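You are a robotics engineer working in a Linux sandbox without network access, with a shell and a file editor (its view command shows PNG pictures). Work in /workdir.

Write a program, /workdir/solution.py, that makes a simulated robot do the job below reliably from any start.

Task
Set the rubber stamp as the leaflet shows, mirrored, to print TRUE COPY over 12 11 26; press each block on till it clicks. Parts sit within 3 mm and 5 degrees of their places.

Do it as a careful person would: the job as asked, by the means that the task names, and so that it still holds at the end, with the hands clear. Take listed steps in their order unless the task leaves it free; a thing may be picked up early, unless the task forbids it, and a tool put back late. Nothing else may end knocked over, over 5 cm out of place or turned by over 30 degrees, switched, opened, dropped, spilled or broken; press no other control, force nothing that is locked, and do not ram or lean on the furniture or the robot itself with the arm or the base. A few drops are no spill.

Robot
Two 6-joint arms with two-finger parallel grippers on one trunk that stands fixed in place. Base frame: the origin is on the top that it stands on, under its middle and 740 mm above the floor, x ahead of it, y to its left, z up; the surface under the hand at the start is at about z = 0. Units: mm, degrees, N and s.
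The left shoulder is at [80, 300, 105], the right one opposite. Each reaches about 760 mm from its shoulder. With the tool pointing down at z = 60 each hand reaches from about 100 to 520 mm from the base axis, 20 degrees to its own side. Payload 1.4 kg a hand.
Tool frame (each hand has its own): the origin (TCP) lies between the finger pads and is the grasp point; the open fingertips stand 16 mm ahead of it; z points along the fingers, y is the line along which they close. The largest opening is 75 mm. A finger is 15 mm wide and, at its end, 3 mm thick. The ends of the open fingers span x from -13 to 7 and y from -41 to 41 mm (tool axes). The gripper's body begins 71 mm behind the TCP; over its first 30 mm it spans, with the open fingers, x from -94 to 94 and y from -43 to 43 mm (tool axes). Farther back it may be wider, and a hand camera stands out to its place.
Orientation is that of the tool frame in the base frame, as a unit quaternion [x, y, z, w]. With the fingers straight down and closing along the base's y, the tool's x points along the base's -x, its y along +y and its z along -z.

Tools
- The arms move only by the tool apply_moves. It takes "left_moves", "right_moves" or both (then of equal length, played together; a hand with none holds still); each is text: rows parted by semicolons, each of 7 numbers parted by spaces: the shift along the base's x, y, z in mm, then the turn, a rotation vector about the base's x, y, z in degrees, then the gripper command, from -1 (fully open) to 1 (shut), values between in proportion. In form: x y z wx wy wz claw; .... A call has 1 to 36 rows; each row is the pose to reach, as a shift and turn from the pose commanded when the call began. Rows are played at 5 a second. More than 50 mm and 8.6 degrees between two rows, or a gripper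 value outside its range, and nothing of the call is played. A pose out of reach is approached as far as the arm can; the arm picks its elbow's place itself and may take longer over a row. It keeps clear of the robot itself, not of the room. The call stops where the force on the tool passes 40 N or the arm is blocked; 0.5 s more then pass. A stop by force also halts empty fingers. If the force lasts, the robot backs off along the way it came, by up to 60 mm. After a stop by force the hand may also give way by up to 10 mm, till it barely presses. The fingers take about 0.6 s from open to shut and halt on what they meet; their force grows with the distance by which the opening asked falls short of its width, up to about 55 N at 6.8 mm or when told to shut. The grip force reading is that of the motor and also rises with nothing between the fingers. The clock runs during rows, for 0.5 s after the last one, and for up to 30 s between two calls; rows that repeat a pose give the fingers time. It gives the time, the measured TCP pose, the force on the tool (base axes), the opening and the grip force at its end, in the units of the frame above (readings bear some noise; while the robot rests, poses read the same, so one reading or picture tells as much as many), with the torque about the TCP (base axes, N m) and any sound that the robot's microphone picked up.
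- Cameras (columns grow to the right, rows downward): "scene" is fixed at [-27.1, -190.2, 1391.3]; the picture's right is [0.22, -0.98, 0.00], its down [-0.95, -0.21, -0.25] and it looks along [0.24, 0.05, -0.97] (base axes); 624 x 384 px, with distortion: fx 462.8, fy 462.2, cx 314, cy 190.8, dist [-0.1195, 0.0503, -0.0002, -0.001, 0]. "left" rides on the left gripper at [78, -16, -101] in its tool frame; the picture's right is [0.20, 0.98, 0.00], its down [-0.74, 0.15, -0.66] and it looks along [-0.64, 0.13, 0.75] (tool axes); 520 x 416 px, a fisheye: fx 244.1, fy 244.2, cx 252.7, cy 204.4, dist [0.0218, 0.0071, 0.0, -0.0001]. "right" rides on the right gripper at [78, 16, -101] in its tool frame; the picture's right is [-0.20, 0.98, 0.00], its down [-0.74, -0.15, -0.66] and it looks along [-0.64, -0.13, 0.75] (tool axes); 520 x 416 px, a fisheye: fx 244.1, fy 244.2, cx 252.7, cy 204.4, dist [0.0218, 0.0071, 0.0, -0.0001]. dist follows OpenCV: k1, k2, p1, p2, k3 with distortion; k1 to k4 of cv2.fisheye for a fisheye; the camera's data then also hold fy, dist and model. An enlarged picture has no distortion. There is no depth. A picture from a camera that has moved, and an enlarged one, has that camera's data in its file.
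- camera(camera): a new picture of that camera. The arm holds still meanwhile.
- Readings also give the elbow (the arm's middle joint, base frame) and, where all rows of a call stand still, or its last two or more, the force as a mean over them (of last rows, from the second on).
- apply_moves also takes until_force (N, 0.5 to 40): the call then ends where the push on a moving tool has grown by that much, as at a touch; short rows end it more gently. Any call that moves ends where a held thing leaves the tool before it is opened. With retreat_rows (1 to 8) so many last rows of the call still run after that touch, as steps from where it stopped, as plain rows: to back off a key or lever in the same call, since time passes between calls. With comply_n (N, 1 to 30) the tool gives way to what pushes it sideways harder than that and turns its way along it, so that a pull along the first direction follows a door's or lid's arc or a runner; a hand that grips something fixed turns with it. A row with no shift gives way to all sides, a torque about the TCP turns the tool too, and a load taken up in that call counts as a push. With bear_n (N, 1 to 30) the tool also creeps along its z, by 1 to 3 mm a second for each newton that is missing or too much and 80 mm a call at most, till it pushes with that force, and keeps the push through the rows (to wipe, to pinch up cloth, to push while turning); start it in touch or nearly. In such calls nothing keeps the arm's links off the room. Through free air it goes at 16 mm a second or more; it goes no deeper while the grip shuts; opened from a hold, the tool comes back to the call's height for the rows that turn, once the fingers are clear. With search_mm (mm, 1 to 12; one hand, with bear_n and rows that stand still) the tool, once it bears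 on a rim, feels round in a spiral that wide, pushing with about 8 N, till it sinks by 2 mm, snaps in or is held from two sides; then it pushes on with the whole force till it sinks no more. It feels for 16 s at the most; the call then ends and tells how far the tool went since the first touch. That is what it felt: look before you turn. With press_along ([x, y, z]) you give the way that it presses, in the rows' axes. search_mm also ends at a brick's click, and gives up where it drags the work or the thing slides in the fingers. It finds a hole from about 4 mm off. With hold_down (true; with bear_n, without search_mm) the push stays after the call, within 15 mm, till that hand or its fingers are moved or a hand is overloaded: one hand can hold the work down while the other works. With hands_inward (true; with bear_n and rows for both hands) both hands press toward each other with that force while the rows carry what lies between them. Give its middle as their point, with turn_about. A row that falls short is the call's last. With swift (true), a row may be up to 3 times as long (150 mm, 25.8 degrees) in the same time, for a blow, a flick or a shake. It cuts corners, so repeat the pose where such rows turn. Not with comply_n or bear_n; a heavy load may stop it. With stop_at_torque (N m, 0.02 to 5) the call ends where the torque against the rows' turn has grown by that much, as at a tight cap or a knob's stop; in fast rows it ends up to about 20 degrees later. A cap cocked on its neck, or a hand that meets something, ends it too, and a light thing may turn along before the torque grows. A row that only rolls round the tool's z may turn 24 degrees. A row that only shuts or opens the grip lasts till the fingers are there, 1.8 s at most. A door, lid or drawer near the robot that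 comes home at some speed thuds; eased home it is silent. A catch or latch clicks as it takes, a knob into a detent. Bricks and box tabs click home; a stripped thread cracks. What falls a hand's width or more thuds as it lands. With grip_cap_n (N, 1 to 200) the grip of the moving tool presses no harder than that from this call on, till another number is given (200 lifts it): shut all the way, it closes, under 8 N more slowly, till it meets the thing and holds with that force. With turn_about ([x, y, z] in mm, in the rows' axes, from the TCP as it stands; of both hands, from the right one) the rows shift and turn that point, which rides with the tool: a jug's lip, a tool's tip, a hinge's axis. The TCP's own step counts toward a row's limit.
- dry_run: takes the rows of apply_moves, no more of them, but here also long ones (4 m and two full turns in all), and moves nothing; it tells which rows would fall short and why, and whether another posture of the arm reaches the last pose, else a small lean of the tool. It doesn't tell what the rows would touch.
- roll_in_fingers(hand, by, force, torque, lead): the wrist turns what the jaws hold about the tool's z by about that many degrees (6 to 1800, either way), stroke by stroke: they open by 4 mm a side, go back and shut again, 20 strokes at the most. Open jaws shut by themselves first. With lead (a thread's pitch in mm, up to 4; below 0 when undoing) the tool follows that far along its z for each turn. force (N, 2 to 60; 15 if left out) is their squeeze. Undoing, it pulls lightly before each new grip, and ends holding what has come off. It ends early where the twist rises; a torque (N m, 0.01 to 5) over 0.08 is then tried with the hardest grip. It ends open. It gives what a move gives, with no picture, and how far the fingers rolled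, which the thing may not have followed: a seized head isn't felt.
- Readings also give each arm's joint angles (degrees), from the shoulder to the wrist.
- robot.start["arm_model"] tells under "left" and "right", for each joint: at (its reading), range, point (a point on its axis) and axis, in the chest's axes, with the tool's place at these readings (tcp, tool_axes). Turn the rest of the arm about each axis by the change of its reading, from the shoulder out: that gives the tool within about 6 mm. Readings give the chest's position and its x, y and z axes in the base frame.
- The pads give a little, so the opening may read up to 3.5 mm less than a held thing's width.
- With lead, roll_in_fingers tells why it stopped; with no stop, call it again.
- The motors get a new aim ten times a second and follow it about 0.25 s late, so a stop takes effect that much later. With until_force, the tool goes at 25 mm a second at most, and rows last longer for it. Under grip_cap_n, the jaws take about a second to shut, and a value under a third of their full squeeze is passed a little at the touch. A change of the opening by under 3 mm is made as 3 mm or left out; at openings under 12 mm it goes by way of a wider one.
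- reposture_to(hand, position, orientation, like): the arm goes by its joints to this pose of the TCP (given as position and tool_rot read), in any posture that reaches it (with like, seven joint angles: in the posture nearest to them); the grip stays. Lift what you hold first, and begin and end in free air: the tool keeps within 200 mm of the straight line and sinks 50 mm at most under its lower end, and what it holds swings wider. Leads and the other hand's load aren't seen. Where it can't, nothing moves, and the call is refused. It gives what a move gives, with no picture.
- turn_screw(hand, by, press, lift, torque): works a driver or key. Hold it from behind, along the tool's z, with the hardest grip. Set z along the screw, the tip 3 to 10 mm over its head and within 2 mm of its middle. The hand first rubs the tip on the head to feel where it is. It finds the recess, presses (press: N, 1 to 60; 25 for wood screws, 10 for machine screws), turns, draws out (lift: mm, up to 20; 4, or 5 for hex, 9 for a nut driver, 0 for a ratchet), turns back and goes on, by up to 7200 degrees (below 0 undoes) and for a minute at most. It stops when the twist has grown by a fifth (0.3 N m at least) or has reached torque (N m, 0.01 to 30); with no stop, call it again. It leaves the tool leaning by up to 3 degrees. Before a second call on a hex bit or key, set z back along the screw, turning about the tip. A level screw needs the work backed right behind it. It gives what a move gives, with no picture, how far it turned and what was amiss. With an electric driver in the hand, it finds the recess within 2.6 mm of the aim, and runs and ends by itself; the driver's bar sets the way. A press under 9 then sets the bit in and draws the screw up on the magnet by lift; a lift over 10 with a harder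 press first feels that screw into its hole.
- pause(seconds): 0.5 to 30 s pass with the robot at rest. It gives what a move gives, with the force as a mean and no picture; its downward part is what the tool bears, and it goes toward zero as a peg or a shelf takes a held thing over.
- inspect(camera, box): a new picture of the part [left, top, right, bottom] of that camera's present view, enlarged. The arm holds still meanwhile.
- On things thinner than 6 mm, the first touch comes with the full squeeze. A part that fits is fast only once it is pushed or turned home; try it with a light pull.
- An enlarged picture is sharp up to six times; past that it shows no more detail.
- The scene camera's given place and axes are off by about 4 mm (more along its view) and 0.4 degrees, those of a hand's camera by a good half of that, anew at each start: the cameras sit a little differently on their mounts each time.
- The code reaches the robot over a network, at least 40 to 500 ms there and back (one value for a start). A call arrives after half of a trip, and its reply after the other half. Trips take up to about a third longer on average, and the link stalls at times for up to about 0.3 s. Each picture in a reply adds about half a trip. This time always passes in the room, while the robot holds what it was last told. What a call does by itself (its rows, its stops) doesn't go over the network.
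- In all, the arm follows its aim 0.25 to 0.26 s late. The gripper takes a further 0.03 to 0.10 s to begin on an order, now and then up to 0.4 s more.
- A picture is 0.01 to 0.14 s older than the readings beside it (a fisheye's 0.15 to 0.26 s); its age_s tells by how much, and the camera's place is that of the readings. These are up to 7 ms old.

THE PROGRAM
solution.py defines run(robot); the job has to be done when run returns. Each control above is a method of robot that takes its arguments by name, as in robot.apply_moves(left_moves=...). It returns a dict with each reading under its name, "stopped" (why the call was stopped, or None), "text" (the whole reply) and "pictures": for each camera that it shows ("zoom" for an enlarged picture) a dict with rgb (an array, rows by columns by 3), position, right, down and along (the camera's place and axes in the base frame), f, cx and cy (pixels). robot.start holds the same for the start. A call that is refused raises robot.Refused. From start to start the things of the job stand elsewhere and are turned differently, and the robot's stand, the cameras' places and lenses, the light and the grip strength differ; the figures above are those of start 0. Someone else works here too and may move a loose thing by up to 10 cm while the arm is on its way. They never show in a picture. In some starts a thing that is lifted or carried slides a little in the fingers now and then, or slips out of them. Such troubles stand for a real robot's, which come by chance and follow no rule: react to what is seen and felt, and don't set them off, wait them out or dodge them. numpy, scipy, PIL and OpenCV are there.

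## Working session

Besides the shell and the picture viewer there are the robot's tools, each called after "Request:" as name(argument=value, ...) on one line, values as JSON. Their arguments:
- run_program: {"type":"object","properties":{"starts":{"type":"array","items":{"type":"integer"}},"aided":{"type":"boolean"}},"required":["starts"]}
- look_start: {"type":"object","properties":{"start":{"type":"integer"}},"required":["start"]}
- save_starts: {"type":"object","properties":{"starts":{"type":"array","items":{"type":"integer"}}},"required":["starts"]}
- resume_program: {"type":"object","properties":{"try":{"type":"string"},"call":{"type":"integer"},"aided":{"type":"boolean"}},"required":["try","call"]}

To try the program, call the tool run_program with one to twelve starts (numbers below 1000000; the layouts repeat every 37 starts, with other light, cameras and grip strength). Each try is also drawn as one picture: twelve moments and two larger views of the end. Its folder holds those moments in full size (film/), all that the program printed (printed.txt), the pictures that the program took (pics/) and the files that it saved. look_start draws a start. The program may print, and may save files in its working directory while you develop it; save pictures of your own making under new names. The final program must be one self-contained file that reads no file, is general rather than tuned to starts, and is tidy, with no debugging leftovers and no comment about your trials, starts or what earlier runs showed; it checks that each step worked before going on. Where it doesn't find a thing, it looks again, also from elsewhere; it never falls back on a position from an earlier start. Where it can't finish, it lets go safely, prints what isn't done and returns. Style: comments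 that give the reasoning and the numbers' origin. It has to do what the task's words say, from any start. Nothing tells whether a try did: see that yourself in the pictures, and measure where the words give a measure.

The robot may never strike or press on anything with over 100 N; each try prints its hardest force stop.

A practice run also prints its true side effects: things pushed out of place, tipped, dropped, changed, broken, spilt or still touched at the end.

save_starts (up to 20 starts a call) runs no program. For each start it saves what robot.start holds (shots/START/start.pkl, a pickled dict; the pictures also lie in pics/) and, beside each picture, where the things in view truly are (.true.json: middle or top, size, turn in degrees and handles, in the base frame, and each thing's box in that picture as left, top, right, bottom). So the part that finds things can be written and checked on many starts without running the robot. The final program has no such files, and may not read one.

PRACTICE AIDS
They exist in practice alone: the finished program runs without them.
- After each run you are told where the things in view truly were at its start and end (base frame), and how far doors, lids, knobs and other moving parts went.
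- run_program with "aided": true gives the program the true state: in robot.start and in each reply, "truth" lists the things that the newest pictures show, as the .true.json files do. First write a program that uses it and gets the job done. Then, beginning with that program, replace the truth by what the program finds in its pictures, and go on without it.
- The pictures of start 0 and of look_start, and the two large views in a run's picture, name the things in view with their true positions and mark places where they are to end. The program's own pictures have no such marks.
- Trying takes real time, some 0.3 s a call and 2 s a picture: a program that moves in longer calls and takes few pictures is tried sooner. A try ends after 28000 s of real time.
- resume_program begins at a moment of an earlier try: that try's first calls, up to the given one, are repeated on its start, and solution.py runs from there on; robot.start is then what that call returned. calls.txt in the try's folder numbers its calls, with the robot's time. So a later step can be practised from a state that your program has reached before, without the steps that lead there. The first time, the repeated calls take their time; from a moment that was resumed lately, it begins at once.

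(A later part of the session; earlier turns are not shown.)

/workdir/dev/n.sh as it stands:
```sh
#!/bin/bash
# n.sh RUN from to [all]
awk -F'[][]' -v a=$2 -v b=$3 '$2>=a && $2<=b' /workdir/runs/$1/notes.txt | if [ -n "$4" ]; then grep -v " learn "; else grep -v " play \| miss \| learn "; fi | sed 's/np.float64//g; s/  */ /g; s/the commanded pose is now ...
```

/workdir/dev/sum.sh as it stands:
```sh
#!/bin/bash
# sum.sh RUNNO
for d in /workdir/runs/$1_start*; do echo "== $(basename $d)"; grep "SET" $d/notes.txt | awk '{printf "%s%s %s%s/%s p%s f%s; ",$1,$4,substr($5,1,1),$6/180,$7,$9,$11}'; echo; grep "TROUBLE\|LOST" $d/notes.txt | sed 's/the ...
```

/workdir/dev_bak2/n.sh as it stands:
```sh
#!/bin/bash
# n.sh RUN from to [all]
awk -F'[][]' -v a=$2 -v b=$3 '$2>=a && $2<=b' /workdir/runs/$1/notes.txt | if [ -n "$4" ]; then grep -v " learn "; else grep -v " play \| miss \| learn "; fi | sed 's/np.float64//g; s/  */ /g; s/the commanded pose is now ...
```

```bash
cd /workdir/dev; ./sum.sh 020; cat > /tmp/a.py <<'E'
import pickle,glob,numpy as np
np.set_printoptions(precision=1,suppress=True,linewidth=220)
for r in (1,3,5,9,21,22):
    S=pickle.load(open(f'/workdir/runs/020_start{r}/sets.pkl','rb'))
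    print('==',r)
    for s in S:
        print(s['index'],s['side'][0],s['heading'],s['lean'],'call',s['call'],'sd',np.sqrt(np.diag(s['cov'])),'prior',s['prior'][[0,1,2,4]],'seated',s['seated'],len(s['pecks']),s.get('force'))
E
python3 - < /tmp/a.py
```

```text
== 020_start1
[100]T r0/0 p1 f17; [255]R r0/0 p12 f31; [623]U l1/30 p1 f17; [650]E r0/0 p3 f21; [668]C r0/0 p1 f21; [696]O l1/20 p3 f17; [720]P r0/10 p2 f17; [738]Y r0/10 p1 f21; [826]1 r0/0 p12 f31; [914]2 r0/0 p12 f31; [993]1 r0/0 p12 f31; [1368]1 r0/10 p12 f34; [1463]2 r0/0 p12 f31; [1558]6 r0/10 p12 f31; 
  6x the mount is not plain to see @ 442 463 482 500 1171 1269
  1x the left arm stopped in row 2 (left hand): the force on the tool passed its limit at 44 N  @ 529
  1x a block did not go on its stud @ 1154
== 020_start21
[122]T r0/10 p6 f21; [379]R l1/20 p2 f17; [418]U r0/20 p2 f17; [442]E r0/10 p3 f17; [472]C r0/20 p4 f21; [529]O r0/20 p1 f17; [554]P l1/10 p2 f17; [593]Y l1/10 p1 f21; [669]1 r0/10 p12 f31; 
  1x the right arm fell short of its aim @ 237
  1x a block is not plain to see @ 277
  1x the block sits badly in the fingers @ 563
  25x the mount is not plain to see @ 762 771 788 818 837 852
  1x the right arm stopped in row 1 (right hand): the force on the tool passed its limit at 40 N  @ 805
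== 020_start22
[258]T r0/20 p1 f12; [309]R r0/10 p1 f17; [327]U r0/10 p1 f17; [423]E r0/10 p12 f31; [444]C r0/10 p2 f21; [514]O l1/20 p1 f21; [537]P r0/10 p1 f21; [557]Y l1/10 p1 f21; [660]1 r0/0 p12 f31; [698]2 r0/0 p5 f12; 
  31x the mount is not plain to see @ 803 817 835 851 867 883
  1x something is in the way of the fingers @ 1012
  1x a block is no longer as it was seen @ 1201
  1x the fingers did not get down round a block @ 1367
== 020_start3
[104]T l1/10 p2 f21; [269]R l1/10 p1 f17; [367]U l0/0 p3 f17; [408]E l1/30 p2 f21; [505]C l1/0 p12 f31; [621]O l0/0 p12 f31; [794]P l1/0 p5 f12; [832]Y l0/0 p1 f17; [941]1 r0/20 p12 f31; [979]2 l1/0 p1 f21; 
  1x a block has been moved @ 273
  1x how a block lies is not plain @ 292
  28x the mount is not plain to see @ 513 953 986 1002 1018 1035
  1x a block did not go on its stud @ 741
  1x the fingers did not get down round a block @ 753
  1x the left arm stopped in row 23 (left hand): the held thing left the tool;  @ 803
  1x LOST [420.23 467.41  52.7  @ 805
== 020_start5
[111]T r1/45 p2 f25; [743]R r1/38 p1 f21; [1365]U r1/38 p5 f25; [1388]E r1/38 p1 f21; [1431]C r1/30 p6 f25; [1448]O r1/30 p1 f17; [1503]P r1/30 p1 f17; 
  2x a block is no longer as it was seen @ 84 238
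  13x a block did not go on its stud @ 363 508 651 856 889 921
  1x a block is not plain to see @ 777
== 020_start9
[204]T r0/0 p2 f17; [426]R r0/20 p2 f21; [449]U r0/10 p2 f17; [466]E r0/0 p1 f25; [503]C r0/0 p5 f21; [592]O r1/0 p12 f31; [698]P r0/0 p4 f21; [726]Y r0/10 p3 f21; [741]1 r0/0 p1 f12; [828]2 r0/0 p12 f31; [911]1 r0/0 p12 f31; [1047]1 r0/0 p12 f31; [1140]2 r0/20 p12 f31; [1545]6 r1/0 p12 f34; 
  2x a block did not go on its stud @ 1290 1451
== 1
0 r 0 0 call 89 sd [1.1 1. ] prior [-1.7  0.6  1.4  0.6] seated [ 1.8 -0.5  2.7 -1.6 -2.   0.3] 1 17
1 r 0 0 call 183 sd [1.3 1. ] prior [-0.7  0.2  0.3  6.3] seated [-0.  -1.9 38.9 -1.3 -2.6  0.2] 12 31
2 l 180 30 call 612 sd [1.8 1.2] prior [-1.9  0.3 -0.2  3.5] seated [-0.8  1.2  1.4 -1.5  1.3 -0. ] 1 17
3 r 0 0 call 633 sd [1.2 1. ] prior [ 1.6  0.2 -0.5  1.4] seated [ 0.5 -0.4  1.6 -1.7 -2.5  0.2] 3 21
4 r 0 0 call 657 sd [1.3 1. ] prior [ 0.6 -0.2 -0.   1.2] seated [ 0.9  0.1  1.5 -1.  -2.3 -0. ] 1 21
5 l 180 20 call 676 sd [1.6 1. ] prior [-0.5  0.1 -0.2 -0.8] seated [ 0.1 -0.2  1.1 -2.1  1.4 -0.1] 3 17
6 r 0 10 call 704 sd [1.2 1. ] prior [-0.8  0.1 -0.4  1.4] seated [ 0.6  0.2  1.3 -0.6 -2.1  0.2] 2 17
7 r 0 10 call 727 sd [1.2 1. ] prior [ 0.2  0.3 -0.8  1. ] seated [ 1.   0.7  1.1 -1.4 -1.1 -0.2] 1 21
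8 r 0 0 call 747 sd [1.2 1. ] prior [ 0.3  0.2 -0.2  1.4] seated [ 1.6 -2.3 40.8 -1.8 -2.8  0.4] 12 31
9 r 0 0 call 833 sd [1.2 1. ] prior [ 0.3 -0.1 -0.3  0.9] seated [-0.3  1.6 45.8 -0.4 -2.9  2.1] 12 31
10 r 0 0 call 921 sd [1.2 1. ] prior [ 0.4  0.3 -0.2  1.1] seated [ 0.3 -0.6 43.  -2.9 -4.1  1.1] 12 31
11 r 0 10 call 1287 sd [1.3 1. ] prior [-0.4  0.1 -0.6  1.6] seated [-2.3 -1.2 39.   4.4 -5.   0.2] 12 34
12 r 0 0 call 1377 sd [1.1 1. ] prior [-0.4  0.1 -0.5  1.2] seated [-4.2  1.5 42.4 -0.5 -1.8 -0.2] 12 31
13 r 0 10 call 1472 sd [1.2 1. ] prior [-0.5  0.2 -1.2  1.2] seated [-9.7  2.2 40.  -1.3 -2.8  0.1] 12 31
== 3
0 l 180 10 call 89 sd [1.3 1. ] prior [-1.7  0.3 -2.1 -0.4] seated [-1.1 -0.4  1.7 -1.   0.9  0.1] 2 21
1 l 180 10 call 259 sd [1.5 1. ] prior [ 0.2 -0.2 -1.  -1.1] seated [ 0.  -0.   1.2 -0.5  1.  -0.2] 1 17
2 l 0 0 call 346 sd [1.3 1. ] prior [-1.4 -0.6 -0.1  6.1] seated [ 1.   0.1  2.4 -0.9 -0.3  0.1] 3 17
3 l 180 30 call 394 sd [1.6 1. ] prior [-1.4  0.1 -1.8 -0. ] seated [ 0.   0.4  1.1 -2.4  0.4 -0.5] 2 21
4 l 180 0 call 415 sd [1.2 1. ] prior [ 1.   0.8  0.6 -1.3] seated [ 0.6  0.5 34.1 -0.3 -0.2 -0.3] 12 31
5 l 0 0 call 531 sd [1.2 1. ] prior [ 0.1 -0.7 -1.1  1.1] seated [ 1.7 -1.  40.  -1.   1.7 -0.1] 12 31
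6 l 180 0 call 768 sd [1.3 1. ] prior [ 0.8  0.5  0.2 -1.3] seated [ 0.7  0.2  1.7 -2.6 -2.   0.2] 5 12
7 l 0 0 call 821 sd [1.2 1. ] prior [-0.4 -0.  -0.1  0.8] seated [ 2.5 -0.1  1.6 -1.6 -2.6  0. ] 1 17
8 r 0 20 call 841 sd [1.4 1. ] prior [-0.1 -0.1 -1.   0.6] seated [ 5.7 -1.9 26.8 -2.2 -4.9  1.1] 12 31
9 l 180 0 call 970 sd [1.2 1. ] prior [ 1.4  0.7  2.  -1.7] seated [ 1.8 -2.3 10.1 -7.3 -0.6  0.5] 1 21
== 5
0 r 180 45 call 93 sd [1.6 1. ] prior [ 1.1  0.5 -1.  -1.3] seated [-0.7 -2.   1.8 -0.6  0.7 -0.2] 2 25
1 r 180 38 call 733 sd [2.2 1.2] prior [0. 0. 0. 0.] seated [-0.8 -0.7  1.5 -0.8  0.8  0.1] 1 21
2 r 180 38 call 1334 sd [2.2 1.2] prior [0. 0. 0. 0.] seated [-0.4 -1.1  0.5  0.2 -0.  -0.1] 5 25
3 r 180 38 call 1376 sd [2.2 1.2] prior [0. 0. 0. 0.] seated [-2.  -1.   2.  -0.6  0.5  0.2] 1 21
4 r 180 30 call 1397 sd [1.4 1. ] prior [ 0.9  0.5 -1.3 -0.5] seated [ 0.8 -1.6  1.   0.6 -0.9 -0.1] 6 25
5 r 180 30 call 1438 sd [2.2 1.2] prior [0. 0. 0. 0.] seated [-0.7 -0.5  1.2 -0.1  0.1 -0.3] 1 17
6 r 180 30 call 1493 sd [1.6 1. ] prior [-0.1  0.1 -0.4  0.2] seated [-0.9 -0.9  1.2 -1.   0.3 -0.2] 1 17
== 9
0 r 0 0 call 190 sd [1.2 1. ] prior [-0.4  0.2 -0.1  1.7] seated [ 0.5 -0.2  2.1 -2.9 -2.1  0.6] 2 17
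1 r 0 20 call 410 sd [1.4 1. ] prior [-0.6 -0.1 -0.9  1.1] seated [-0.2  1.   1.1 -3.1 -0.8  0.4] 2 21
2 r 0 10 call 434 sd [1.3 1. ] prior [ 0.1  0.3 -0.6  1.4] seated [ 1.7  0.1  1.4 -2.  -1.4  0.1] 2 17
3 r 0 0 call 456 sd [1.3 1. ] prior [ 0.1  0.4 -0.9  2.6] seated [ 0.5 -0.   0.6 -1.6 -1.4  0.3] 1 25
4 r 0 0 call 473 sd [1.2 1. ] prior [0.3 0.2 0.3 1.5] seated [ 1.5 -0.5  1.5 -2.5 -3.   0.5] 5 21
5 r 180 0 call 510 sd [1.5 1.2] prior [-0.8 -0.  -0.8 -1.4] seated [-1.  -0.3 42.  -0.9 -0.8  0.2] 12 31
6 r 0 0 call 671 sd [1.2 1. ] prior [ 0.4 -0.3 -0.7  0.5] seated [ 0.1  1.2  3.3 -4.3 -5.6  0.7] 4 21
7 r 0 10 call 705 sd [1.3 1. ] prior [-0.5  0.  -1.   1. ] seated [ 0.2  1.3  2.   0.3 -3.6 -0.2] 3 21
8 r 0 0 call 734 sd [1.2 1. ] prior [ 0.   0.5 -0.3  1.7] seated [ 0.3  0.2  8.2 -3.4 -3.4  0.6] 1 12
9 r 0 0 call 751 sd [1.2 1. ] prior [-2.6  0.2  0.3  2. ] seated [ 1.2 -1.9 35.6 -1.4 -3.   0.4] 12 31
10 r 0 0 call 836 sd [1.2 1. ] prior [ 0.7  0.1 -0.8  1.5] seated [-1.3  0.8 31.4 -4.6  1.1  0.7] 12 31
11 r 0 0 call 974 sd [1.2 1. ] prior [ 0.2 -0.1 -0.6  0.7] seated [-3.3  0.3 35.5 -3.5  0.9  1. ] 12 31
12 r 0 20 call 1072 sd [1.4 1. ] prior [ 0.2  0.  -1.4  1.3] seated [-4.7 -2.4 45.2 -7.8  3.9  0.8] 12 31
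13 r 180 0 call 1469 sd [1.4 1. ] prior [ 0.1 -0.2  0.6 -1. ] seated [-0.1 -0.4 33.6 -3.   1.4  1.2] 12 34
== 21
0 r 0 10 call 90 sd [1.3 1. ] prior [ 0.3  0.1 -0.6  0.9] seated [ 1.5  0.9  1.9 -1.6 -2.5  0.2] 6 21
1 l 180 20 call 363 sd [1.5 1. ] prior [ 0.2  0.4  0.4 -5.3] seated [-1.  -0.5  1.2 -1.   1.4  0.2] 2 17
2 r 0 20 call 405 sd [1.3 1. ] prior [ 0.4  0.2 -1.   0.8] seated [ 1.3  0.2  2.  -0.6 -1.7 -0.1] 2 17
3 r 0 10 call 425 sd [1.3 1. ] prior [-0.3  0.4 -0.1  1.4] seated [ 1.4  0.6  1.7  0.9 -2.1 -0.1] 3 17
4 r 0 20 call 451 sd [1.4 1. ] prior [ 0.2  0.2 -0.6  0.8] seated [ 1.2 -0.1  1.5 -0.6 -2.2  0.2] 4 21
5 r 0 20 call 518 sd [1.3 1. ] prior [-1.2  0.2 -0.3  0.8] seated [ 0.3  0.1  1.9  0.  -2.4 -0.3] 1 17
6 l 180 10 call 539 sd [1.4 1. ] prior [ 1.3  0.2 -0.1 -0.8] seated [-1.3 -0.5  1.4 -1.4  1.2  0.2] 2 17
7 l 180 10 call 581 sd [1.3 1. ] prior [ 0.1 -0.1 -0.7 -0.8] seated [-0.4 -0.3  2.  -0.7  0.9  0. ] 1 21
8 r 0 10 call 601 sd [1.2 1. ] prior [1.  0.2 0.2 1.6] seated [ 5.8 -2.4 35.  -0.8 -1.7 -0.5] 12 31
== 22
0 r 0 20 call 248 sd [1.4 1. ] prior [-0.5  0.3 -0.2  1.6] seated [ 0.3 -0.3  1.4 -0.9 -1.2  0.6] 1 12
1 r 0 10 call 300 sd [1.3 1. ] prior [ 0.   0.3 -1.   1.2] seated [-0.2 -0.5  1.3 -0.4 -1.5  0.1] 1 17
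2 r 0 10 call 316 sd [1.3 1. ] prior [-0.2  0.3 -0.1  1.6] seated [ 0.4 -0.3  1.1 -0.7 -1.7 -0. ] 1 17
3 r 0 10 call 334 sd [1.3 1. ] prior [-0.6  0.3  0.1  1.4] seated [ 1.7 -0.9 33.2  1.5  0.5 -0.3] 12 31
4 r 0 10 call 430 sd [1.3 1. ] prior [-0.2  0.2 -0.5  1.4] seated [ 0.3  0.7  2.1 -0.7 -2.1 -0.1] 2 21
5 l 180 20 call 502 sd [1.5 1. ] prior [ 0.8 -0.2 -0.3 -3. ] seated [-2.   1.7  0.3 -1.3  0.7  0. ] 1 21
6 r 0 10 call 525 sd [1.3 1. ] prior [-0.5  0.6 -0.7  1.4] seated [ 1.1  0.5  1.   0.  -1.1 -0.3] 1 21
7 l 180 10 call 545 sd [1.3 1. ] prior [ 1.2  0.1  0.  -1.3] seated [-1.3  1.   1.4 -0.7  0.5  0.2] 1 21
8 r 0 0 call 567 sd [1.2 1. ] prior [ 0.1  0.5 -0.7  1.5] seated [ 4.2 -3.1 36.9 -0.7  0.6 -0.1] 12 31
9 r 0 0 call 669 sd [1.2 1. ] prior [0.9 1.2 0.2 1.3] seated [ 3.8  3.8  9.4 -1.1 -2.9 -1.2] 5 12
```

```bash
cd /workdir/dev; ./n.sh 020_start1 183 200 a | cut -c1-200; ./n.sh 020_start22 334 346 a | cut -c1-200; cat > /tmp/a.py <<'E'
import pickle,glob,numpy as np,re
np.set_printoptions(precision=1,suppress=True,linewidth=220)
for r in (1,3,5,9,21,22):
    L=open(f'/workdir/runs/020_start{r}/notes.txt').read().split('\n')
    import collections
    print(r,collections.Counter(l.split('HEARD')[1] for l in L if 'HEARD' in l))
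E
python3 - < /tmp/a.py
```

```text
[183] mount 0.77 183 [ 0.16 -0.21 -0.68 -0.38 -0.57 0.18] [0.12 0.06 0.17 0.18 0.14 0.06]
[183] held 1.0 41 [ 0.72 -0.24 -0.17 -0.02 -6.28 -0.07] [0.75 0.19 1.01 0.99 0.65 0.86]
[183] off [-2.2 -3.05 35.39 0.01 -6.08 -0.27] tip [-2. 0.24 -2.97] reach 7.5
[184] play right 6 {} lead [-0.51 -0.79 0.56 -0.56 -0.94 -0.85] F [2.2 1. 1. ] w 17.2 
[184] miss [ 0.25 0.26 -0.01 -0.1 0.21 0.33] [-0.08 0.85 -1.13]
[184] settle 0 1.6 [-0.01 -1.63]
[185] play right 3 {} lead [-0.11 -0.08 -0.03 0.67 0.7 -0.09] F [-0.3 0.6 2.3] w 17.2 
[185] settle 1 0.6 [-0.1 -0.56]
[186] play right 2 {} lead [-0.04 -0.03 -0.01 0.75 0.83 -0.03] F [0.5 0.8 2.1] w 17.2 
[186] settle 2 0.6 [-0.1 -0.56]
[187] play right 2 {} lead [-0.09 -0.02 0.02 0.77 0.65 -0. ] F [-0.5 -0.3 0.5] w 17.2 
[187] settle 3 0.3 [-0.3 0.06]
[188] play right 3 {} lead [-0.06 1.7 0.84 -0.75 0.07 0.01] F [-2.2 -1.8 8.5] w 17.2 
[188] peck [0. 0.] [0.11 0.26 9.01] [-0.56 0.26 7.97] [-2.2 -1.8 8.5]
[189] play right 4 {} lead [-0.01 -1.27 0.05 -0.08 0.01 -0.01] F [-0.3 0.2 -0.3] w 17.2 
[189] settle 0 0.7 [-0.7 -0.12]
[190] play right 2 {} lead [ 0.05 -0.34 0.02 0.45 -0.37 0. ] F [1.1 0.8 0.8] w 17.2 
[190] settle 1 0.3 [-0.23 -0.2 ]
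[191] play right 3 {} lead [-0.05 1.96 0.61 -0.59 -0.07 -0.1 ] F [-1.2 -1.8 5.9] w 17.2 
[191] peck [-0.5 -0.5] [-0.64 -0.32 9.19] [-0.74 -0.34 8.23] [-1.2 -1.8 5.9]
[192] play right 4 {} lead [ 0.1 -1.13 -0.01 -0.03 -0. -0. ] F [1.4 1.1 0.1] w 17.2 
[192] settle 0 1.3 [-0.4 -1.23]
[193] play right 2 {} lead [ 0.06 -0.38 0.01 0.53 0.49 0. ] F [0.8 0.2 0.1] w 17.2 
[193] settle 1 0.7 [-0.6 -0.36]
[194] play right 2 {} lead [ 0.02 -0.13 0.02 0.59 0.26 0. ] F [0.4 0.3 0.7] w 17.2 
[194] settle 2 0.5 [-0.15 -0.47]
[195] play right 2 {} lead [-0.02 -0.03 -0.02 0.74 0.47 -0.01] F [-0.1 0.6 0.2] w 17.2 
[195] settle 3 0.6 [-0.42 -0.45]
[196] HEARD snap
[196] play right 3 {} lead [-0.04 1.17 0.3 -0.17 -0.18 0. ] F [-1.9 0.3 3.4] w 17.2 
[196] peck [ 1. -0.5] [ 0.6 -0.16 9.37] [0.69 0.39 3.18] [-1.9 0.3 3.4]
[197] play right 3 {} lead [-0.23 2.14 1.82 -2.05 -2.07 -0.15] F [-0.5 0.4 10.9] w 17.2 
[197] bear 12 [-0.5 0.4 10.9] [-0.7 1.55 -0.79]
[198] play right 3 {} lead [-0.09 3.06 2.65 -3.01 -3.01 -0.1 ] F [-1.2 -0.7 14.4] w 17.2 
[198] bear 17 [-1.2 -0.7 14.4] [-0.92 2.28 -1.48]
[199] play right 2 {} lead [-0.03 3.9 3.25 -3.79 -3.79 -0.23] F [-0.4 -0.8 18.3] w 17.2 
[199] bear 21 [-0.4 -0.8 18.3] [-1.06 2.44 -1.76]
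[200] play right 2 {} lead [ 0.11 4.58 3.92 -4.62 -4.42 -0.06] F [-2.3 -0.3 24.2] w 17.2 
[200] bear 25 [-2.3 -0.3 24.2] [-1.05 2.08 -2.18]
[334] mount 0.65 286 [ 0.83 0.57 -0.59 0.17 -0.25 0.04] [0.07 0.04 0.12 0.14 0.08 0.04]
[334] held 0.95 44 [ 0.64 -0.3 -0.12 0.17 -1.35 -0.19] [0.76 0.19 0.88 0.92 0.69 0.9 ]
[334] off [-2.81 -0.19 33.74 0.04 -1.38 -0.37] tip [-2.57 0.29 -0.36] reach 7.1
[335] play right 6 {} lead [-0.27 -1.08 0.58 -0.59 -0.66 -0.6 ] F [0.9 2.2 2.1] w 17.1 
[335] miss [ 0.19 0.4 0.07 -0.13 -0.01 0.3 ] [-0.77 1.1 -2.63]
[335] settle 0 2.1 [ 0.9 -1.85]
[336] play right 3 {} lead [-0.06 -0.13 -0.12 0.38 0.32 -0. ] F [-0.9 0.2 -0.1] w 17.1 
[336] settle 1 1.5 [1.01 1.15]
[337] play right 2 {} lead [ 0.05 -0.05 -0.03 -0.63 -0.18 0.01] F [ 0.1 0. -1.2] w 17.1 
[337] settle 2 0.9 [0.65 0.64]
[338] play right 2 {} lead [-0.12 0.04 -0.08 -0.35 -0.16 -0.1 ] F [0.9 1.5 0.6] w 17.1 
[338] settle 3 1.1 [-0.32 -1.04]
[339] HEARD snap
[339] play right 3 {} lead [ 0.06 1.11 0.13 -0.42 0.02 -0.11] F [-0.5 -1.2 0.8] w 17.1 
[339] peck [0. 0.] [-1.03 0.3 7.42] [ 0.36 -0.79 1.87] [-0.5 -1.2 0.8]
[340] play right 3 {} lead [ 0.09 2.65 1.99 -0.79 -0.54 -0.11] F [-1.3 -0.9 12.9] w 17.1 
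[340] bear 12 [-1.3 -0.9 12.9] [ 0.02 -0.49 -0.92]
[341] play right 2 {} lead [ 0.03 3.98 2.69 -1.04 -0.79 -0.18] F [ 0. -0.4 18.2] w 17.1 
[341] bear 17 [ 0. -0.4 18.2] [-0.12 -0.7 -1.4 ]
[342] play right 2 {} lead [ 0.04 4.75 3.63 -1.5 -0.92 -0.22] F [-0.7 -0.1 22.1] w 17.1 
[342] bear 21 [-0.7 -0.1 22.1] [-0.14 -0.67 -1.54]
[343] play right 2 {} lead [-0.01 5.88 3.69 -1.56 -1.15 -0.26] F [-0.8 -0.5 23.6] w 17.1 
[343] bear 25 [-0.8 -0.5 23.6] [-1.48 -1.72 -3.14]
[344] play right 2 {} lead [ 0.02 6.17 4.71 -2.13 -1.21 -0.21] F [-0.7 0.5 26.6] w 17.1 
[344] bear 28 [-0.7 0.5 26.6] [-1.75 -1.85 -4.57]
[345] play right 2 {} lead [-0.04 6.73 5.19 -2.45 -1.38 -0.39] F [ 0.2 0.4 30.1] w 17.1 
[345] bear 31 [ 0.2 0.4 30.1] [-1.88 -1.63 -6.71]
[346] play right 6 {} lead [ 0.09 0.44 -0.63 0.54 0.15 0.11] F [-0.7 -1.5 1. ] w 17.1 
1 Counter({' snap': 14})
3 Counter({' snap': 10})
5 Counter({' snap': 7})
9 Counter({' snap': 14})
21 Counter({' snap': 10})
22 Counter({' snap': 11})
```

```bash
cd /workdir/dev; grep -E " held | peck |SET|TROUBLE|gripped| mount 0" ../runs/020_start5/notes.txt | awk -F'[][]' '$2>=236 && $2<=990' | sed 's/  */ /g' | awk '{ if ($2=="peck") {n++; if (n>4) next} else n=0; print}' | cut -c1-100 | head -90
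```

```text
[238] TROUBLE a block is no longer as it was seen
[245] gripped [ 0.26 -0.32 -0.26 -0.09 0.18 0.16] -1.2
[248] mount 0.81 236 [ 0.58 -1.89 -0.39 0. 0.48 -0.28] [0.23 0.11 0.21 0.15 0.14 0.14]
[248] held 0.31 14 [-1.18 -0.07 -2.11 0.1 0.07 -0.05] [1.73 0.24 0.84 1.05 2.78 1.15]
[253] peck [0. 0.] [-0.33 1.07 15.67] [-0.79 0.69 4.49] [-3.3 -1.7 3.2]
[258] peck [ 0.5 -0.5] [-0.22 -0.75 14.5 ] [-0.74 -0.36 5.88] [-2.6 0.6 3.8]
[263] peck [1.5 0. ] [-0.36 -0.82 8.54] [-1.35 -0.1 5.75] [-3.9 -1.5 2.1]
[268] peck [1.5 0. ] [-0.3 -0.99 8.92] [-0.69 -0.9 5.97] [-4. -2.1 2.1]
[301] mount 0.77 223 [ 0.82 -1.13 -0.64 0.15 0.44 -0.17] [0.24 0.11 0.23 0.15 0.14 0.14]
[301] held 0.45 12 [ 0.63 -0.18 0.77 -0. -0.58 0.05] [1.57 0.23 0.76 1.02 2.12 1.16]
[306] peck [0. 0.] [-1.12 -0.34 10.29] [-1.65 0.52 5.3 ] [-1.5 -1.2 1.7]
[311] peck [1. 0.] [-1.06 -0.2 6.78] [-1.66 0.18 5.49] [-3.1 -1.3 2.4]
[316] peck [1. 0.] [-0.7 -0.72 8.1 ] [-1.45 -0.19 5.75] [-4.4 -3.6 0.9]
[321] peck [1. 0.] [-0.9 -0.29 7.48] [-1.31 0.25 5.84] [-5.7 -1.8 1. ]
[363] TROUBLE a block did not go on its stud
[366] held 0.84 22 [ 0.06 0.39 0.7 0.13 1.22 -0.18] [1.29 0.23 0.62 0.78 1.94 1.12]
[379] gripped [ 1.45 1.76 -0. -0.17 0.37 0.06] -1.4
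[382] mount 0.74 217 [ 0.74 -0.89 -0.29 0.06 0.42 -0.02] [0.24 0.1 0.21 0.14 0.14 0.13]
[382] held 0.33 17 [-2.92 -0.97 -4.87 -0.04 -0.73 0.29] [1.65 0.24 0.88 0.93 2.55 1.12]
[387] peck [0. 0.] [-2.83 0.43 9.01] [-4.13 0.6 6.34] [-3.1 -1.1 2.3]
[392] peck [0. 0.] [-2.81 0.16 8.05] [-3.42 0.56 7.02] [-0.9 0.5 2. ]
[397] peck [0. 0.] [-2.3 -0.05 8.51] [-3.81 1.11 6.47] [-3.3 -1.5 1.9]
[402] peck [0. 0.] [-2.59 -0.33 9.5 ] [-3.41 -0.01 6.72] [-2.1 -0.7 2.3]
[446] mount 0.71 211 [ 0.11 -0.53 -0.25 0.11 0.33 0.2 ] [0.24 0.12 0.22 0.16 0.15 0.15]
[446] held 0.53 19 [-2.35 -0.25 -0.63 -0.51 3.12 0.23] [1.49 0.21 0.67 0.98 2.17 1.16]
[451] peck [0. 0.] [-2.35 0.21 12.36] [-3.25 0.85 5.77] [-4.2 -2.1 0.6]
[456] peck [0. 0.] [-2.4 -0.54 9.79] [-2.83 0.44 6.12] [-2.9 0.4 2.4]
[461] peck [0. 0.] [-2.23 0.02 7.42] [-3.02 0.73 6.08] [-4.1 -1.2 1.4]
[466] peck [0. 0.] [-2.16 0.08 7.79] [-2.78 0.35 6.15] [-2.3 -0.2 3.1]
[508] TROUBLE a block did not go on its stud
[511] held 0.9 24 [ 0.07 0.15 0.42 -0.12 0.84 0.02] [1.26 0.22 0.61 0.76 1.86 1.12]
[522] gripped [-1.35 -1.88 -0.18 0.08 -0.01 0.01] -1.2
[525] mount 0.81 228 [ 0.26 -0.37 -0.2 -0.1 0.31 -0.18] [0.22 0.11 0.22 0.16 0.15 0.15]
[525] held 0.37 16 [-1.68 0.02 -2.77 -0.08 0.44 -0.01] [1.62 0.21 0.81 1. 2.38 1.14]
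[530] peck [0. 0.] [-2.62 0.28 9.06] [-3.42 0.35 5.28] [-6.6 -2.7 1. ]
[535] peck [0. 0.] [-2.38 0.22 10.53] [-3.57 0.5 5.6 ] [-5.3 -3.5 0.4]
[540] peck [0. 0.] [-2.61 0.09 7.43] [-3.63 0.71 5.64] [-4.6 -1.9 2.1]
[545] peck [0. 0.] [-2.62 -1.31 9.61] [-3.03 -1.52 6.58] [-4.3 -0.7 0.7]
[589] mount 0.74 207 [-0.14 -0.28 0.31 0.13 0.42 0.24] [0.28 0.14 0.27 0.17 0.17 0.17]
[589] held 0.4 13 [ 0.88 -0.35 1.03 -0.12 -0.89 0.12] [1.59 0.22 0.77 1. 2.15 1.15]
[594] peck [0. 0.] [-2.34 0.18 6.71] [-2.67 0.18 5.54] [0. 1.4 5.2]
[599] peck [0. 0.] [-2.19 0.28 12.43] [-2.8 0.39 5.13] [-0.1 1.4 6.1]
[604] peck [0. 0.] [-2.41 -0.12 15.97] [-3.56 0.72 5.67] [-4.5 -2.2 0.8]
[609] peck [0. 0.] [-2.37 -0.63 10.7 ] [-3.07 -0.45 6.05] [-1.6 -0.7 4.5]
[651] TROUBLE a block did not go on its stud
[654] held 0.71 22 [ 0.84 0.26 1.17 -0.13 0.03 -0.06] [1.44 0.22 0.72 0.78 1.93 1.12]
[666] gripped [-2.52 -2.88 -0.51 0.68 -0.37 -0.26] -0.9
[669] mount 0.78 222 [ 0.1 -0.24 -0.26 -0.03 0.1 -0.1 ] [0.23 0.11 0.22 0.16 0.16 0.15]
[669] held 0.62 13 [ 0.72 -0.57 2.82 -0.09 0.73 0.24] [1.51 0.22 0.7 0.9 2.13 1.14]
[674] peck [0. 0.] [-0.57 -0.41 10.27] [-1.1 -0.06 6.02] [-3.5 -1.1 1.5]
[679] peck [1. 0.] [-1. -0.18 10.78] [-1.16 -0.53 6.67] [-2.2 -0.8 2.3]
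[684] peck [1. 0.] [-0.58 -0.98 7.78] [-0.62 -0.92 6.77] [-2.2 0.5 4.5]
[689] peck [1. 0.] [-0.39 -0.63 8.12] [-0.65 -0.32 6.11] [-1. -0.8 1.1]
[733] mount 0.75 226 [-1.57 2.08 1.03 0.05 0.05 0.27] [0.23 0.11 0.2 0.16 0.14 0.15]
[733] held 0.34 16 [-1.86 0.54 -4.61 0.22 -0.9 -0.17] [1.67 0.24 0.84 0.96 2.58 1.13]
[736] peck [0. 0.] [ 0.1 -0.2 13.34] [ 0.02 -1.64 1.75] [-1. -1.1 0.2]
[743] mount 0.75 201 [ 0.23 -0.57 0.08 -0.29 0.32 -0.37] [0.22 0.12 0.2 0.18 0.15 0.17]
[743] SET 1 R right 180 38 pecks 1 force 21 0.65 54 [-0.15 0.04 0.47 0.43 -1.18 0.65]
[753] gripped [ 3.37 -0.91 1.22 0.67 0.79 -0.4 ] -0.7
[756] held 0.53 20 [-0.6 0.73 0.6 0.16 0.39 0.61] [1.2 0.17 1.5 0.84 1.22 0.89]
[768] gripped [-0.51 -0.42 0.93 0.06 0.03 0.03] -1.0
[771] held 0.7 42 [ 0.76 0.58 0.28 0.22 -0.16 0.31] [1.17 0.39 0.19 0.69 0.9 0.52]
[777] TROUBLE a block is not plain to see
[785] gripped [ 1.19 -0.7 -0. 0.04 0.3 0.02] -0.9
[788] held 0.72 33 [ 0.03 -0.06 0.45 -0.08 1.39 -0.03] [0.55 0.25 1.22 1.14 2.3 0.69]
[803] gripped [ 1.83 0.97 0.8 -0.01 0.25 -0. ] -0.7
[807] held 0.74 32 [ 0.39 0.01 -0.07 -0.08 2.24 -0.1 ] [0.48 0.32 1.1 1.14 1.56 0.71]
[823] gripped [ 0.55 0.16 0.24 -0.04 0.1 0.2 ] -0.7
[826] held 0.76 31 [ 1.03 -0.12 2.51 0.11 1.52 -0.08] [0.21 0.28 0.87 1.15 0.65 0.71]
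[838] gripped [-0.83 -4.19 -1.47 1.25 0.37 -1.08] -1.4
[842] mount 0.77 235 [ 0.58 -0.37 -0.41 -0.13 0.29 -0.11] [0.23 0.07 0.18 0.13 0.12 0.1 ]
[842] held 0.53 17 [-2.04 0.57 0.54 -0.01 3.85 -0.09] [1.51 0.21 0.66 1.02 2.23 1.16]
[847] peck [0. 0.] [-1.6 -0.02 22.49] [-2.16 0.54 20.95] [-3.2 0.5 5.4]
[850] mount 0.73 212 [ 0.12 0.06 0.63 0.04 0.21 -0.08] [0.25 0.08 0.2 0.12 0.13 0.1 ]
[850] held 0.51 21 [-0.53 0.15 -0.4 0.3 0.72 -0.16] [1.52 0.22 0.77 0.94 1.92 1.14]
[855] peck [0. 0.] [ 0.49 -0.19 22.31] [ 0.95 -0.44 19.91] [-2.5 0.9 8.5]
[856] TROUBLE a block did not go on its stud
[860] held 0.82 33 [ 2.75 0.81 -0.75 0.65 -3.12 -0.4 ] [1.08 0.21 0.62 0.8 1.5 1.08]
[871] gripped [ 0.89 0.25 0.27 0.44 0.17 -0.12] -1.2
[875] mount 0.78 238 [ 0.69 -0.11 -0.43 -0.06 0.2 -0.01] [0.23 0.07 0.18 0.12 0.12 0.09]
[875] held 0.63 25 [-2.5 0.34 -0.55 0.03 3.61 -0.08] [1.43 0.21 0.65 0.93 2.12 1.15]
[880] peck [0. 0.] [-0.78 -0.85 22.13] [-0.77 -0.56 20.01] [-6.3 -1.6 4.7]
[883] mount 0.76 247 [-1.31 2.07 0.7 -0.12 0.08 0.34] [0.22 0.07 0.16 0.11 0.11 0.09]
[883] held 0.46 16 [-1.57 0.3 -0.09 -0.2 2.17 -0. ] [1.45 0.24 0.59 1.04 2.35 1.17]
[888] peck [0. 0.] [ 0.36 1.28 20.69] [ 0.66 1.09 18.87] [-4.1 -2.1 4.4]
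[889] TROUBLE a block did not go on its stud
[893] held 0.61 23 [-0.49 0.7 0.83 0.01 1.55 -0.22] [1.42 0.25 0.58 0.76 2.35 1.14]
[903] gripped [ 1.76 2.12 2.55 -0.04 0.03 0.66] -1.4
[907] mount 0.77 257 [ 0.83 -0.94 -0.19 -0.15 0.07 -0.25] [0.25 0.07 0.15 0.1 0.1 0.08]
[907] held 0.56 18 [-2.87 0.11 -2.32 -0.27 2.06 0.04] [1.39 0.23 0.52 1. 2.5 1.17]
```

```bash
cd /workdir/dev; ./n.sh 020_start21 232 240 a | cut -c1-210; echo; ./n.sh 020_start21 557 563 | cut -c1-200; echo;  ./n.sh 020_start3 796 812 a | cut -c1-200
```

```text
[232] play right 3 {'grip_cap_n': 35.0} lead [-0.27 -0.22 -0.46 0.11 -0.35 -0.33] F [ 0.3 -0.3 0.8] w 17.2 
[232] gripped [-0.63 0.78 0.19 0.35 0.1 -0.07] -1.0
[233] play right 4 {} lead [-0.2 -0.75 -0.77 0.66 -0.27 -0.28] F [ 0.2 0.1 -1.4] w 17.2 
[233] miss [-0.08 0.1 0.3 -0.19 -0.08 -0.05] [-0.35 -0.85 -1.73]
[234] play right 22 {} lead [-0.16 0.46 0.17 -0.12 0.49 -0.17] F [-0.1 -0.5 1.2] w 17.2 
[234] miss [ 0.35 0.01 0.34 -0.38 0.08 0.44] [-0.8 0.03 -1.22]
[235] held 0.69 34 [ 0.47 -0. 0.8 -0.02 0.72 0.07] [0.52 0.25 1.12 1.13 2.01 0.7 ]
[236] play right 4 {} lead [0. 0. 0. 0. 0. 0.] F [ 0.3 -0.8 0.6] w 17.2 
[236] SHORT ["row 2 (row 2: the arm would meet the robot's body; short by 11.0 mm and 0.0 degrees)"]
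[236] miss [ 0.13 -3.22 -3.1 6.47 0.09 0.13] [-0.46 -0.8 19.51]
[237] play right 8 {} lead [0. 0. 0. 0. 0. 0.] F [ 0.2 -0.3 -0.4] w 17.2 
[237] SHORT ["row 1 (row 1: the arm would meet the robot's body; short by 6.0 mm and 0.0 degrees)"]
[237] miss [ 0.11 -4.34 -4.02 8.51 0.08 0.1 ] [-0.46 -0.8 25.51]
[237] TROUBLE the right arm fell short of its aim
[238] play right 3 {'grip_cap_n': 35.0} lead [0. 0. 0. 0. 0. 0.] F [0.6 0.8 0.9] w 17.2 
[239] in step [-0.04 -0.09 0.03 -0.09 0.02 -0.1 ]
[240] play right 23 {} lead [-0.37 0.57 0.47 -0.59 -0.8 0.37] F [0.6 0.8 1.9] w 17.2 
[240] miss [ 0.23 0.08 -0.01 0.15 0.24 -0.06] [-0.9 -0.19 -0.82]

[557] confirm 0.87 83 0.0 [ 2.54 -0.92 -0.44 -0.22 -0.54 0.15]
[557] glyph Y 1 0.969 ('T', 1) 0.752
[558] settle 0 1.2 [ 1.09 -0.25 0.43]
[559] gripped [-0.45 1.9 3.55 -0.58 -0.11 -0.1 ] -0.7
[563] mount 0.86 182 [ 1.65 -1.18 -0.45 -0.24 0.29 -0.21] [0.19 0.05 0.17 0.16 0.13 0.06]
[563] held 1.0 34 [-0.06 0.05 0.57 -0.17 1.01 0.24] [0.97 0.24 1.06 0.98 0.81 0.94]
[563] off [-5.79 -0.26 33.92 -0.39 0.87 0.32] tip [-1.02 -0.04 -2.43] reach 9.5
[563] TROUBLE the block sits badly in the fingers

[796] resting 1.75 1.32 0.98 116 0.0
[796] look left [480.06 481.04 6.18] up [ 1. -0. 0.]
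[796] put 0.08 left lean 43 room 2.5 to [425. 475. 10.27] up [ 0.27 -0. 0.96]
[797] play left 13 {} lead [-0.25 -0.89 0.37 -0.82 -0.95 0.33] F [2.4 1.1 0.6] w 35.1 
[797] miss [ 0.02 -0.14 0.29 0.2 0.36 0.03] [-2.1 -0.46 -1.17]
[798] confirm 0.79 91 0.0 [ 0.95 -1.37 -1.95 0.18 -0.57 0.11]
[799] play left 5 {} lead [-0.03 1.04 0.04 -0.38 -0.7 0.41] F [-0.3 0.5 0.7] w 35.1 
[799] miss [-0. -0.05 0.58 -0.29 -0.21 -0.06] [-1.43 -1.62 -2.04]
[799] settle 0 3.0 [1.46 1.69 2.02]
[800] play left 2 {} lead [-0.2 -0.59 -0.47 -0.33 -0.21 0.01] F [ 0.6 0.8 -1.3] w 35.1 
[800] settle 1 1.3 [0.5 0.94 0.73]
[801] play left 3 {'grip_cap_n': 35.0} lead [-0.1 -0.61 -0.49 -0.08 -0.2 -0.1 ] F [ 0.3 -0.5 0.1] w 17.6 
[801] gripped [ 0.67 0.01 0.4 -0.15 -0.32 -0.04] -0.6
[802] play left 4 {} lead [-0.17 -1.51 -0.29 0.87 -0.2 -0.15] F [ 0.7 -0.7 -1.8] w 17.6 
[802] miss [ 0.07 0.52 -0.25 -0.26 0. 0.05] [ 1.68 0.42 -2.27]
[803] play left 30 {} lead [0. 0. 0. 0. 0. 0.] F [ 0. -0.9 0.4] w 0.0 stopped in row 23 (left hand): the held thing left the tool; 
[803] TROUBLE the left arm stopped in row 23 (left hand): the held thing left the tool; 
[804] in step [ 0. -0.01 -0.01 -0. 0. -0. ]
[805] play left 3 {'grip_cap_n': 35.0} lead [-0.02 -0.03 0.06 -0.12 -0.1 0. ] F [ 0.1 -0.5 -0.2] w 0.0 
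[805] LOST [420.23 467.41 52.7 ] [-342.19 51.63 -29.3 ]
[806] play left 3 {'grip_cap_n': 35.0} lead [ 0.01 -0. 0.04 -0.05 -0.07 0.1 ] F [ 0.6 -0.5 0.4] w 35.1 
[807] in step [-0.06 -0.01 -0. 0.01 -0.02 -0.1 ]
[807] survey left [-20. -8. 75. 82. 90. 90.] 71.6 missing 1
[808] play left 12 {} lead [ 1.15 -0.47 -0.53 0.33 1.43 1.25] F [ 0.7 0.7 -1. ] w 35.1 
[808] miss [-0.92 -0.28 0.03 0.32 -0.79 -0.9 ] [-3.12 1.58 0.76]
[809] new block [483.43 463.64 8. ]
[810] play left 11 {} lead [-0.19 1.15 -1.11 0.35 0.53 0.67] F [-3.3 -2.4 -0.8] w 35.1 
[810] miss [-0.18 -0.15 0.61 -0.94 0.66 -0.18] [-0.13 3.61 -1.98]
[811] resting 1.65 1.18 0.89 115 0.0
[811] look left [482.46 464.66 7.88] up [0.01 0.01 1. ]
[811] glyph Y -1 0.959 ('T', -1) 0.699
[812] play left 7 {} lead [-0.18 1.04 -1.06 0.9 -0.27 -0.48] F [-2.7 -1.6 -1.1] w 35.1 
[812] miss [-0.01 0.03 0.39 -0.44 0.01 -0.03] [ 0.12 0.19 -1.94]
```

```bash
cd /workdir/dev; ./n.sh 020_start21 222 228 | grep put; ls ../runs/020_start3; cat ../runs/020_start3/printed.txt | tail -5 | cut -c1-600; cat > /tmp/a.py <<'E'
import pickle,numpy as np
s,L=pickle.load(open('/workdir/runs/020_start21/log.pkl','rb'))
r=L[235][2]; print(r['right_position'],r['right_joint angles'],r['left_joint angles'],r['right_tool_rot'])
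s,L=pickle.load(open('/workdir/runs/020_start3/log.pkl','rb'))
for k in (800,801,802): print(L[k][2]['left_finger_force'],L[k][2]['left_width'],L[k][2]['time'])
print(L[802][2]['text'][:900])
E
python3 - < /tmp/a.py; grep -h "gripped" ../runs/020_*/notes.txt | awk '{print $NF}' | sort -n | uniq -c | tr '\n' ';'; cat kall.sh; cat kin.py
```

```text
[227] put 0.14 right lean 43 room 4.1 to [ 200. -150. 10.28] up [0.27 0. 0.96]
calls.txt
film
film.png
log.pkl
notes.txt
pics
printed.txt
sets.pkl
solution.py
Not done: the mount is not plain to see 10
calls 1410 real s 3393 cpu 84
[196.4, -160.9, 39.9] [82.7, -21.0, 0.0, 151.1, 50.2, 118.4, -96.6] [0.1, -29.6, 0.0, 94.7, 80.1, 89.9, 0.1] [0.969, -0.006, 0.244, 0.032]
30.2 17.6 1280.5
29.5 17.6 1282.0
17.0 0.0 1287.6
time: 1287.6
left_position: [420.2, 471.3, 51.7]
left_tool_rot: [-0.661, 0.702, -0.263, -0.008]
left_wrist_force: [0.0, -0.9, 0.4]
left_ft_torque: [0.01, -0.01, 0.03]
left_width: 0.0
left_finger_force: 17.0
left_joint angles: [-41.6, 35.0, 0.0, 84.5, 60.6, 59.4, 45.0]
left_elbow: [187.9, 413.8, 321.0]
right_position: [244.7, -303.1, 269.6]
right_tool_rot: [0.002, 0.953, -0.006, 0.302]
right_wrist_force: [-0.4, 0.5, -0.4]
right_ft_torque: [0.0, -0.03, -0.01]
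right_width: 34.7
right_finger_force: 0.1
right_joint angles: [-0.4, -30.4, 0.0, 95.2, 80.1, 90.5, -0.3]
right_elbow: [-54.0, -299.0, 332.8]
left joints allow a turn about the tool's z of: [170.0, -70.0]
chest position: [-0.1, -0.0, 104.9]
chest axes: [[1.0, 0.0, 0.0], [0.0, 1.0, 0.0], [0.0, 0.0, 1.0]]
stopped in row 23 (left hand): the held thing left the tool; the commanded pose is now the measured one
     14 -1.4;      8 -1.2;     41 -1.1;    106 -1.0;     12 -0.9;     47 -0.8;     21 -0.7;     33 -0.6;      6 -0.5;export OMP_NUM_THREADS=1 OPENBLAS_NUM_THREADS=1; (python3 kin.py 0 2 4 6 8 10 12 14 16 18 20 22 > /tmp/k1.txt 2>&1 &  python3 kin.py 1 3 5 7 9 11 13 15 17 19 21 23 > /tmp/k2.txt 2>&1; wait); cat /tmp/k1.txt /tmp/k2.txt | sort -n | sed "s/, ('none', '.')//g; s/np.False_/lying/g; s/np.True_/upright/g; s/\.0//g"
exec(open('dv.py').read())
quiet=True
def note(*a):
    if not quiet: print(*a)
class Fake: pass
NAMES={'one':'1','two':'2','six':'6'}
def setup(st):
    f=Fake(); f.start=pickle.load(open(f'../shots/{st}/start.pkl','rb')); job=Job(f)
    things={}
    for c in ('scene','left','right'):
        for t in json.load(open(f'../shots/{st}/pics/000_{c}.true.json'))['things']: things[t['name'],tuple(t['centre'])]=t
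    for t in things.values():
        c=t['centre']
        if t['name']=='stamp mount': job.room.mount=flat(c[0],c[1],t['yaw'],82)
        elif t['name']=='leaflet': job.room.leaflet=flat(c[0],c[1],t['yaw'])
        elif 'block' in t['name']:
            b=Block(c); b.T=pose(spin(2,t['yaw']+180)@spin(1,-90),(c[0],c[1],7.5)); b.known=True
            w=t['name'].split()[1]; b.true=NAMES.get(w,w.upper()); job.room.blocks.append(b)
    job.bare[:]=(job.room.distance(CELLS+[0,0,30])>5)&(CELLS[:,0]<700)
    for a in job.arms: a.q=REST.copy()
    return job
def go(arm,T,loaded=False,without=None):
    q=arm.inverse(T); arm.other.q=REST.copy(); arm.load=loaded or None
    w=arm.route(arm.q,q,loaded); arm.load=None
    if w is None: raise Trouble('noway '+arm.side+str(arm.q.round())+str(q.round()))
    arm.q=q
def sim(st):
    job=setup(st); room=job.room; n=0; fails=[]; t=time.time()
    for index,(g,*_) in enumerate(PLACES):
        final=setting_grips(job.arms,room.mount,index)
        if not final: fails.append(('nofinal',index)); continue
        for it in range(40):
            c=[b for b in room.blocks if b.glyph==g] or sorted([b for b in room.blocks if b.glyph is None and b.failures<1],key=lambda b:b.at[1])
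            if not c: fails.append(('none',g)); break
            b=c[0]
            try:
                if b.glyph==g:
                    u=usable(final,b)
                    if u:
                        go(u[0].arm,shifted(b.T@u[0].T,HOVER*UP)); room.blocks.remove(b)
                        go(u[0].arm,shifted(room.mount@seat(index)@u[0].T,40*UP),True); room.filled.add(index); break
                p=plan_carry(job.arms,b,job.spots(b),final)
                if p is None:
                    fails.append(('noplan',b.true,b.at.round().tolist(),round(yaw_of(b.T@pose(spin(1,90)))+180)%360,b.upright)); b.failures+=1
                    if b.glyph: break
                    continue
                go(p[0].arm,shifted(b.T@p[0].T,HOVER*UP)); room.blocks.remove(b)
                go(p[0].arm,shifted(p[1]@p[0].T,HOVER*UP),True)
                b.T=p[2]; room.blocks.append(b); n+=1
                if b.upright: b.glyph=b.true
            except Trouble as e:
                fails.append((str(e),b.at.round().tolist())); b.failures+=1
                for a in job.arms: a.q=REST.copy()
                if b.glyph: break
        else: fails.append(('loop',g))
    print(st,'set',len(room.filled),'carries',n,'t',round(time.time()-t),fails,flush=True)
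if __name__=='__main__':
    for st in sys.argv[1:]: sim(int(st))
```

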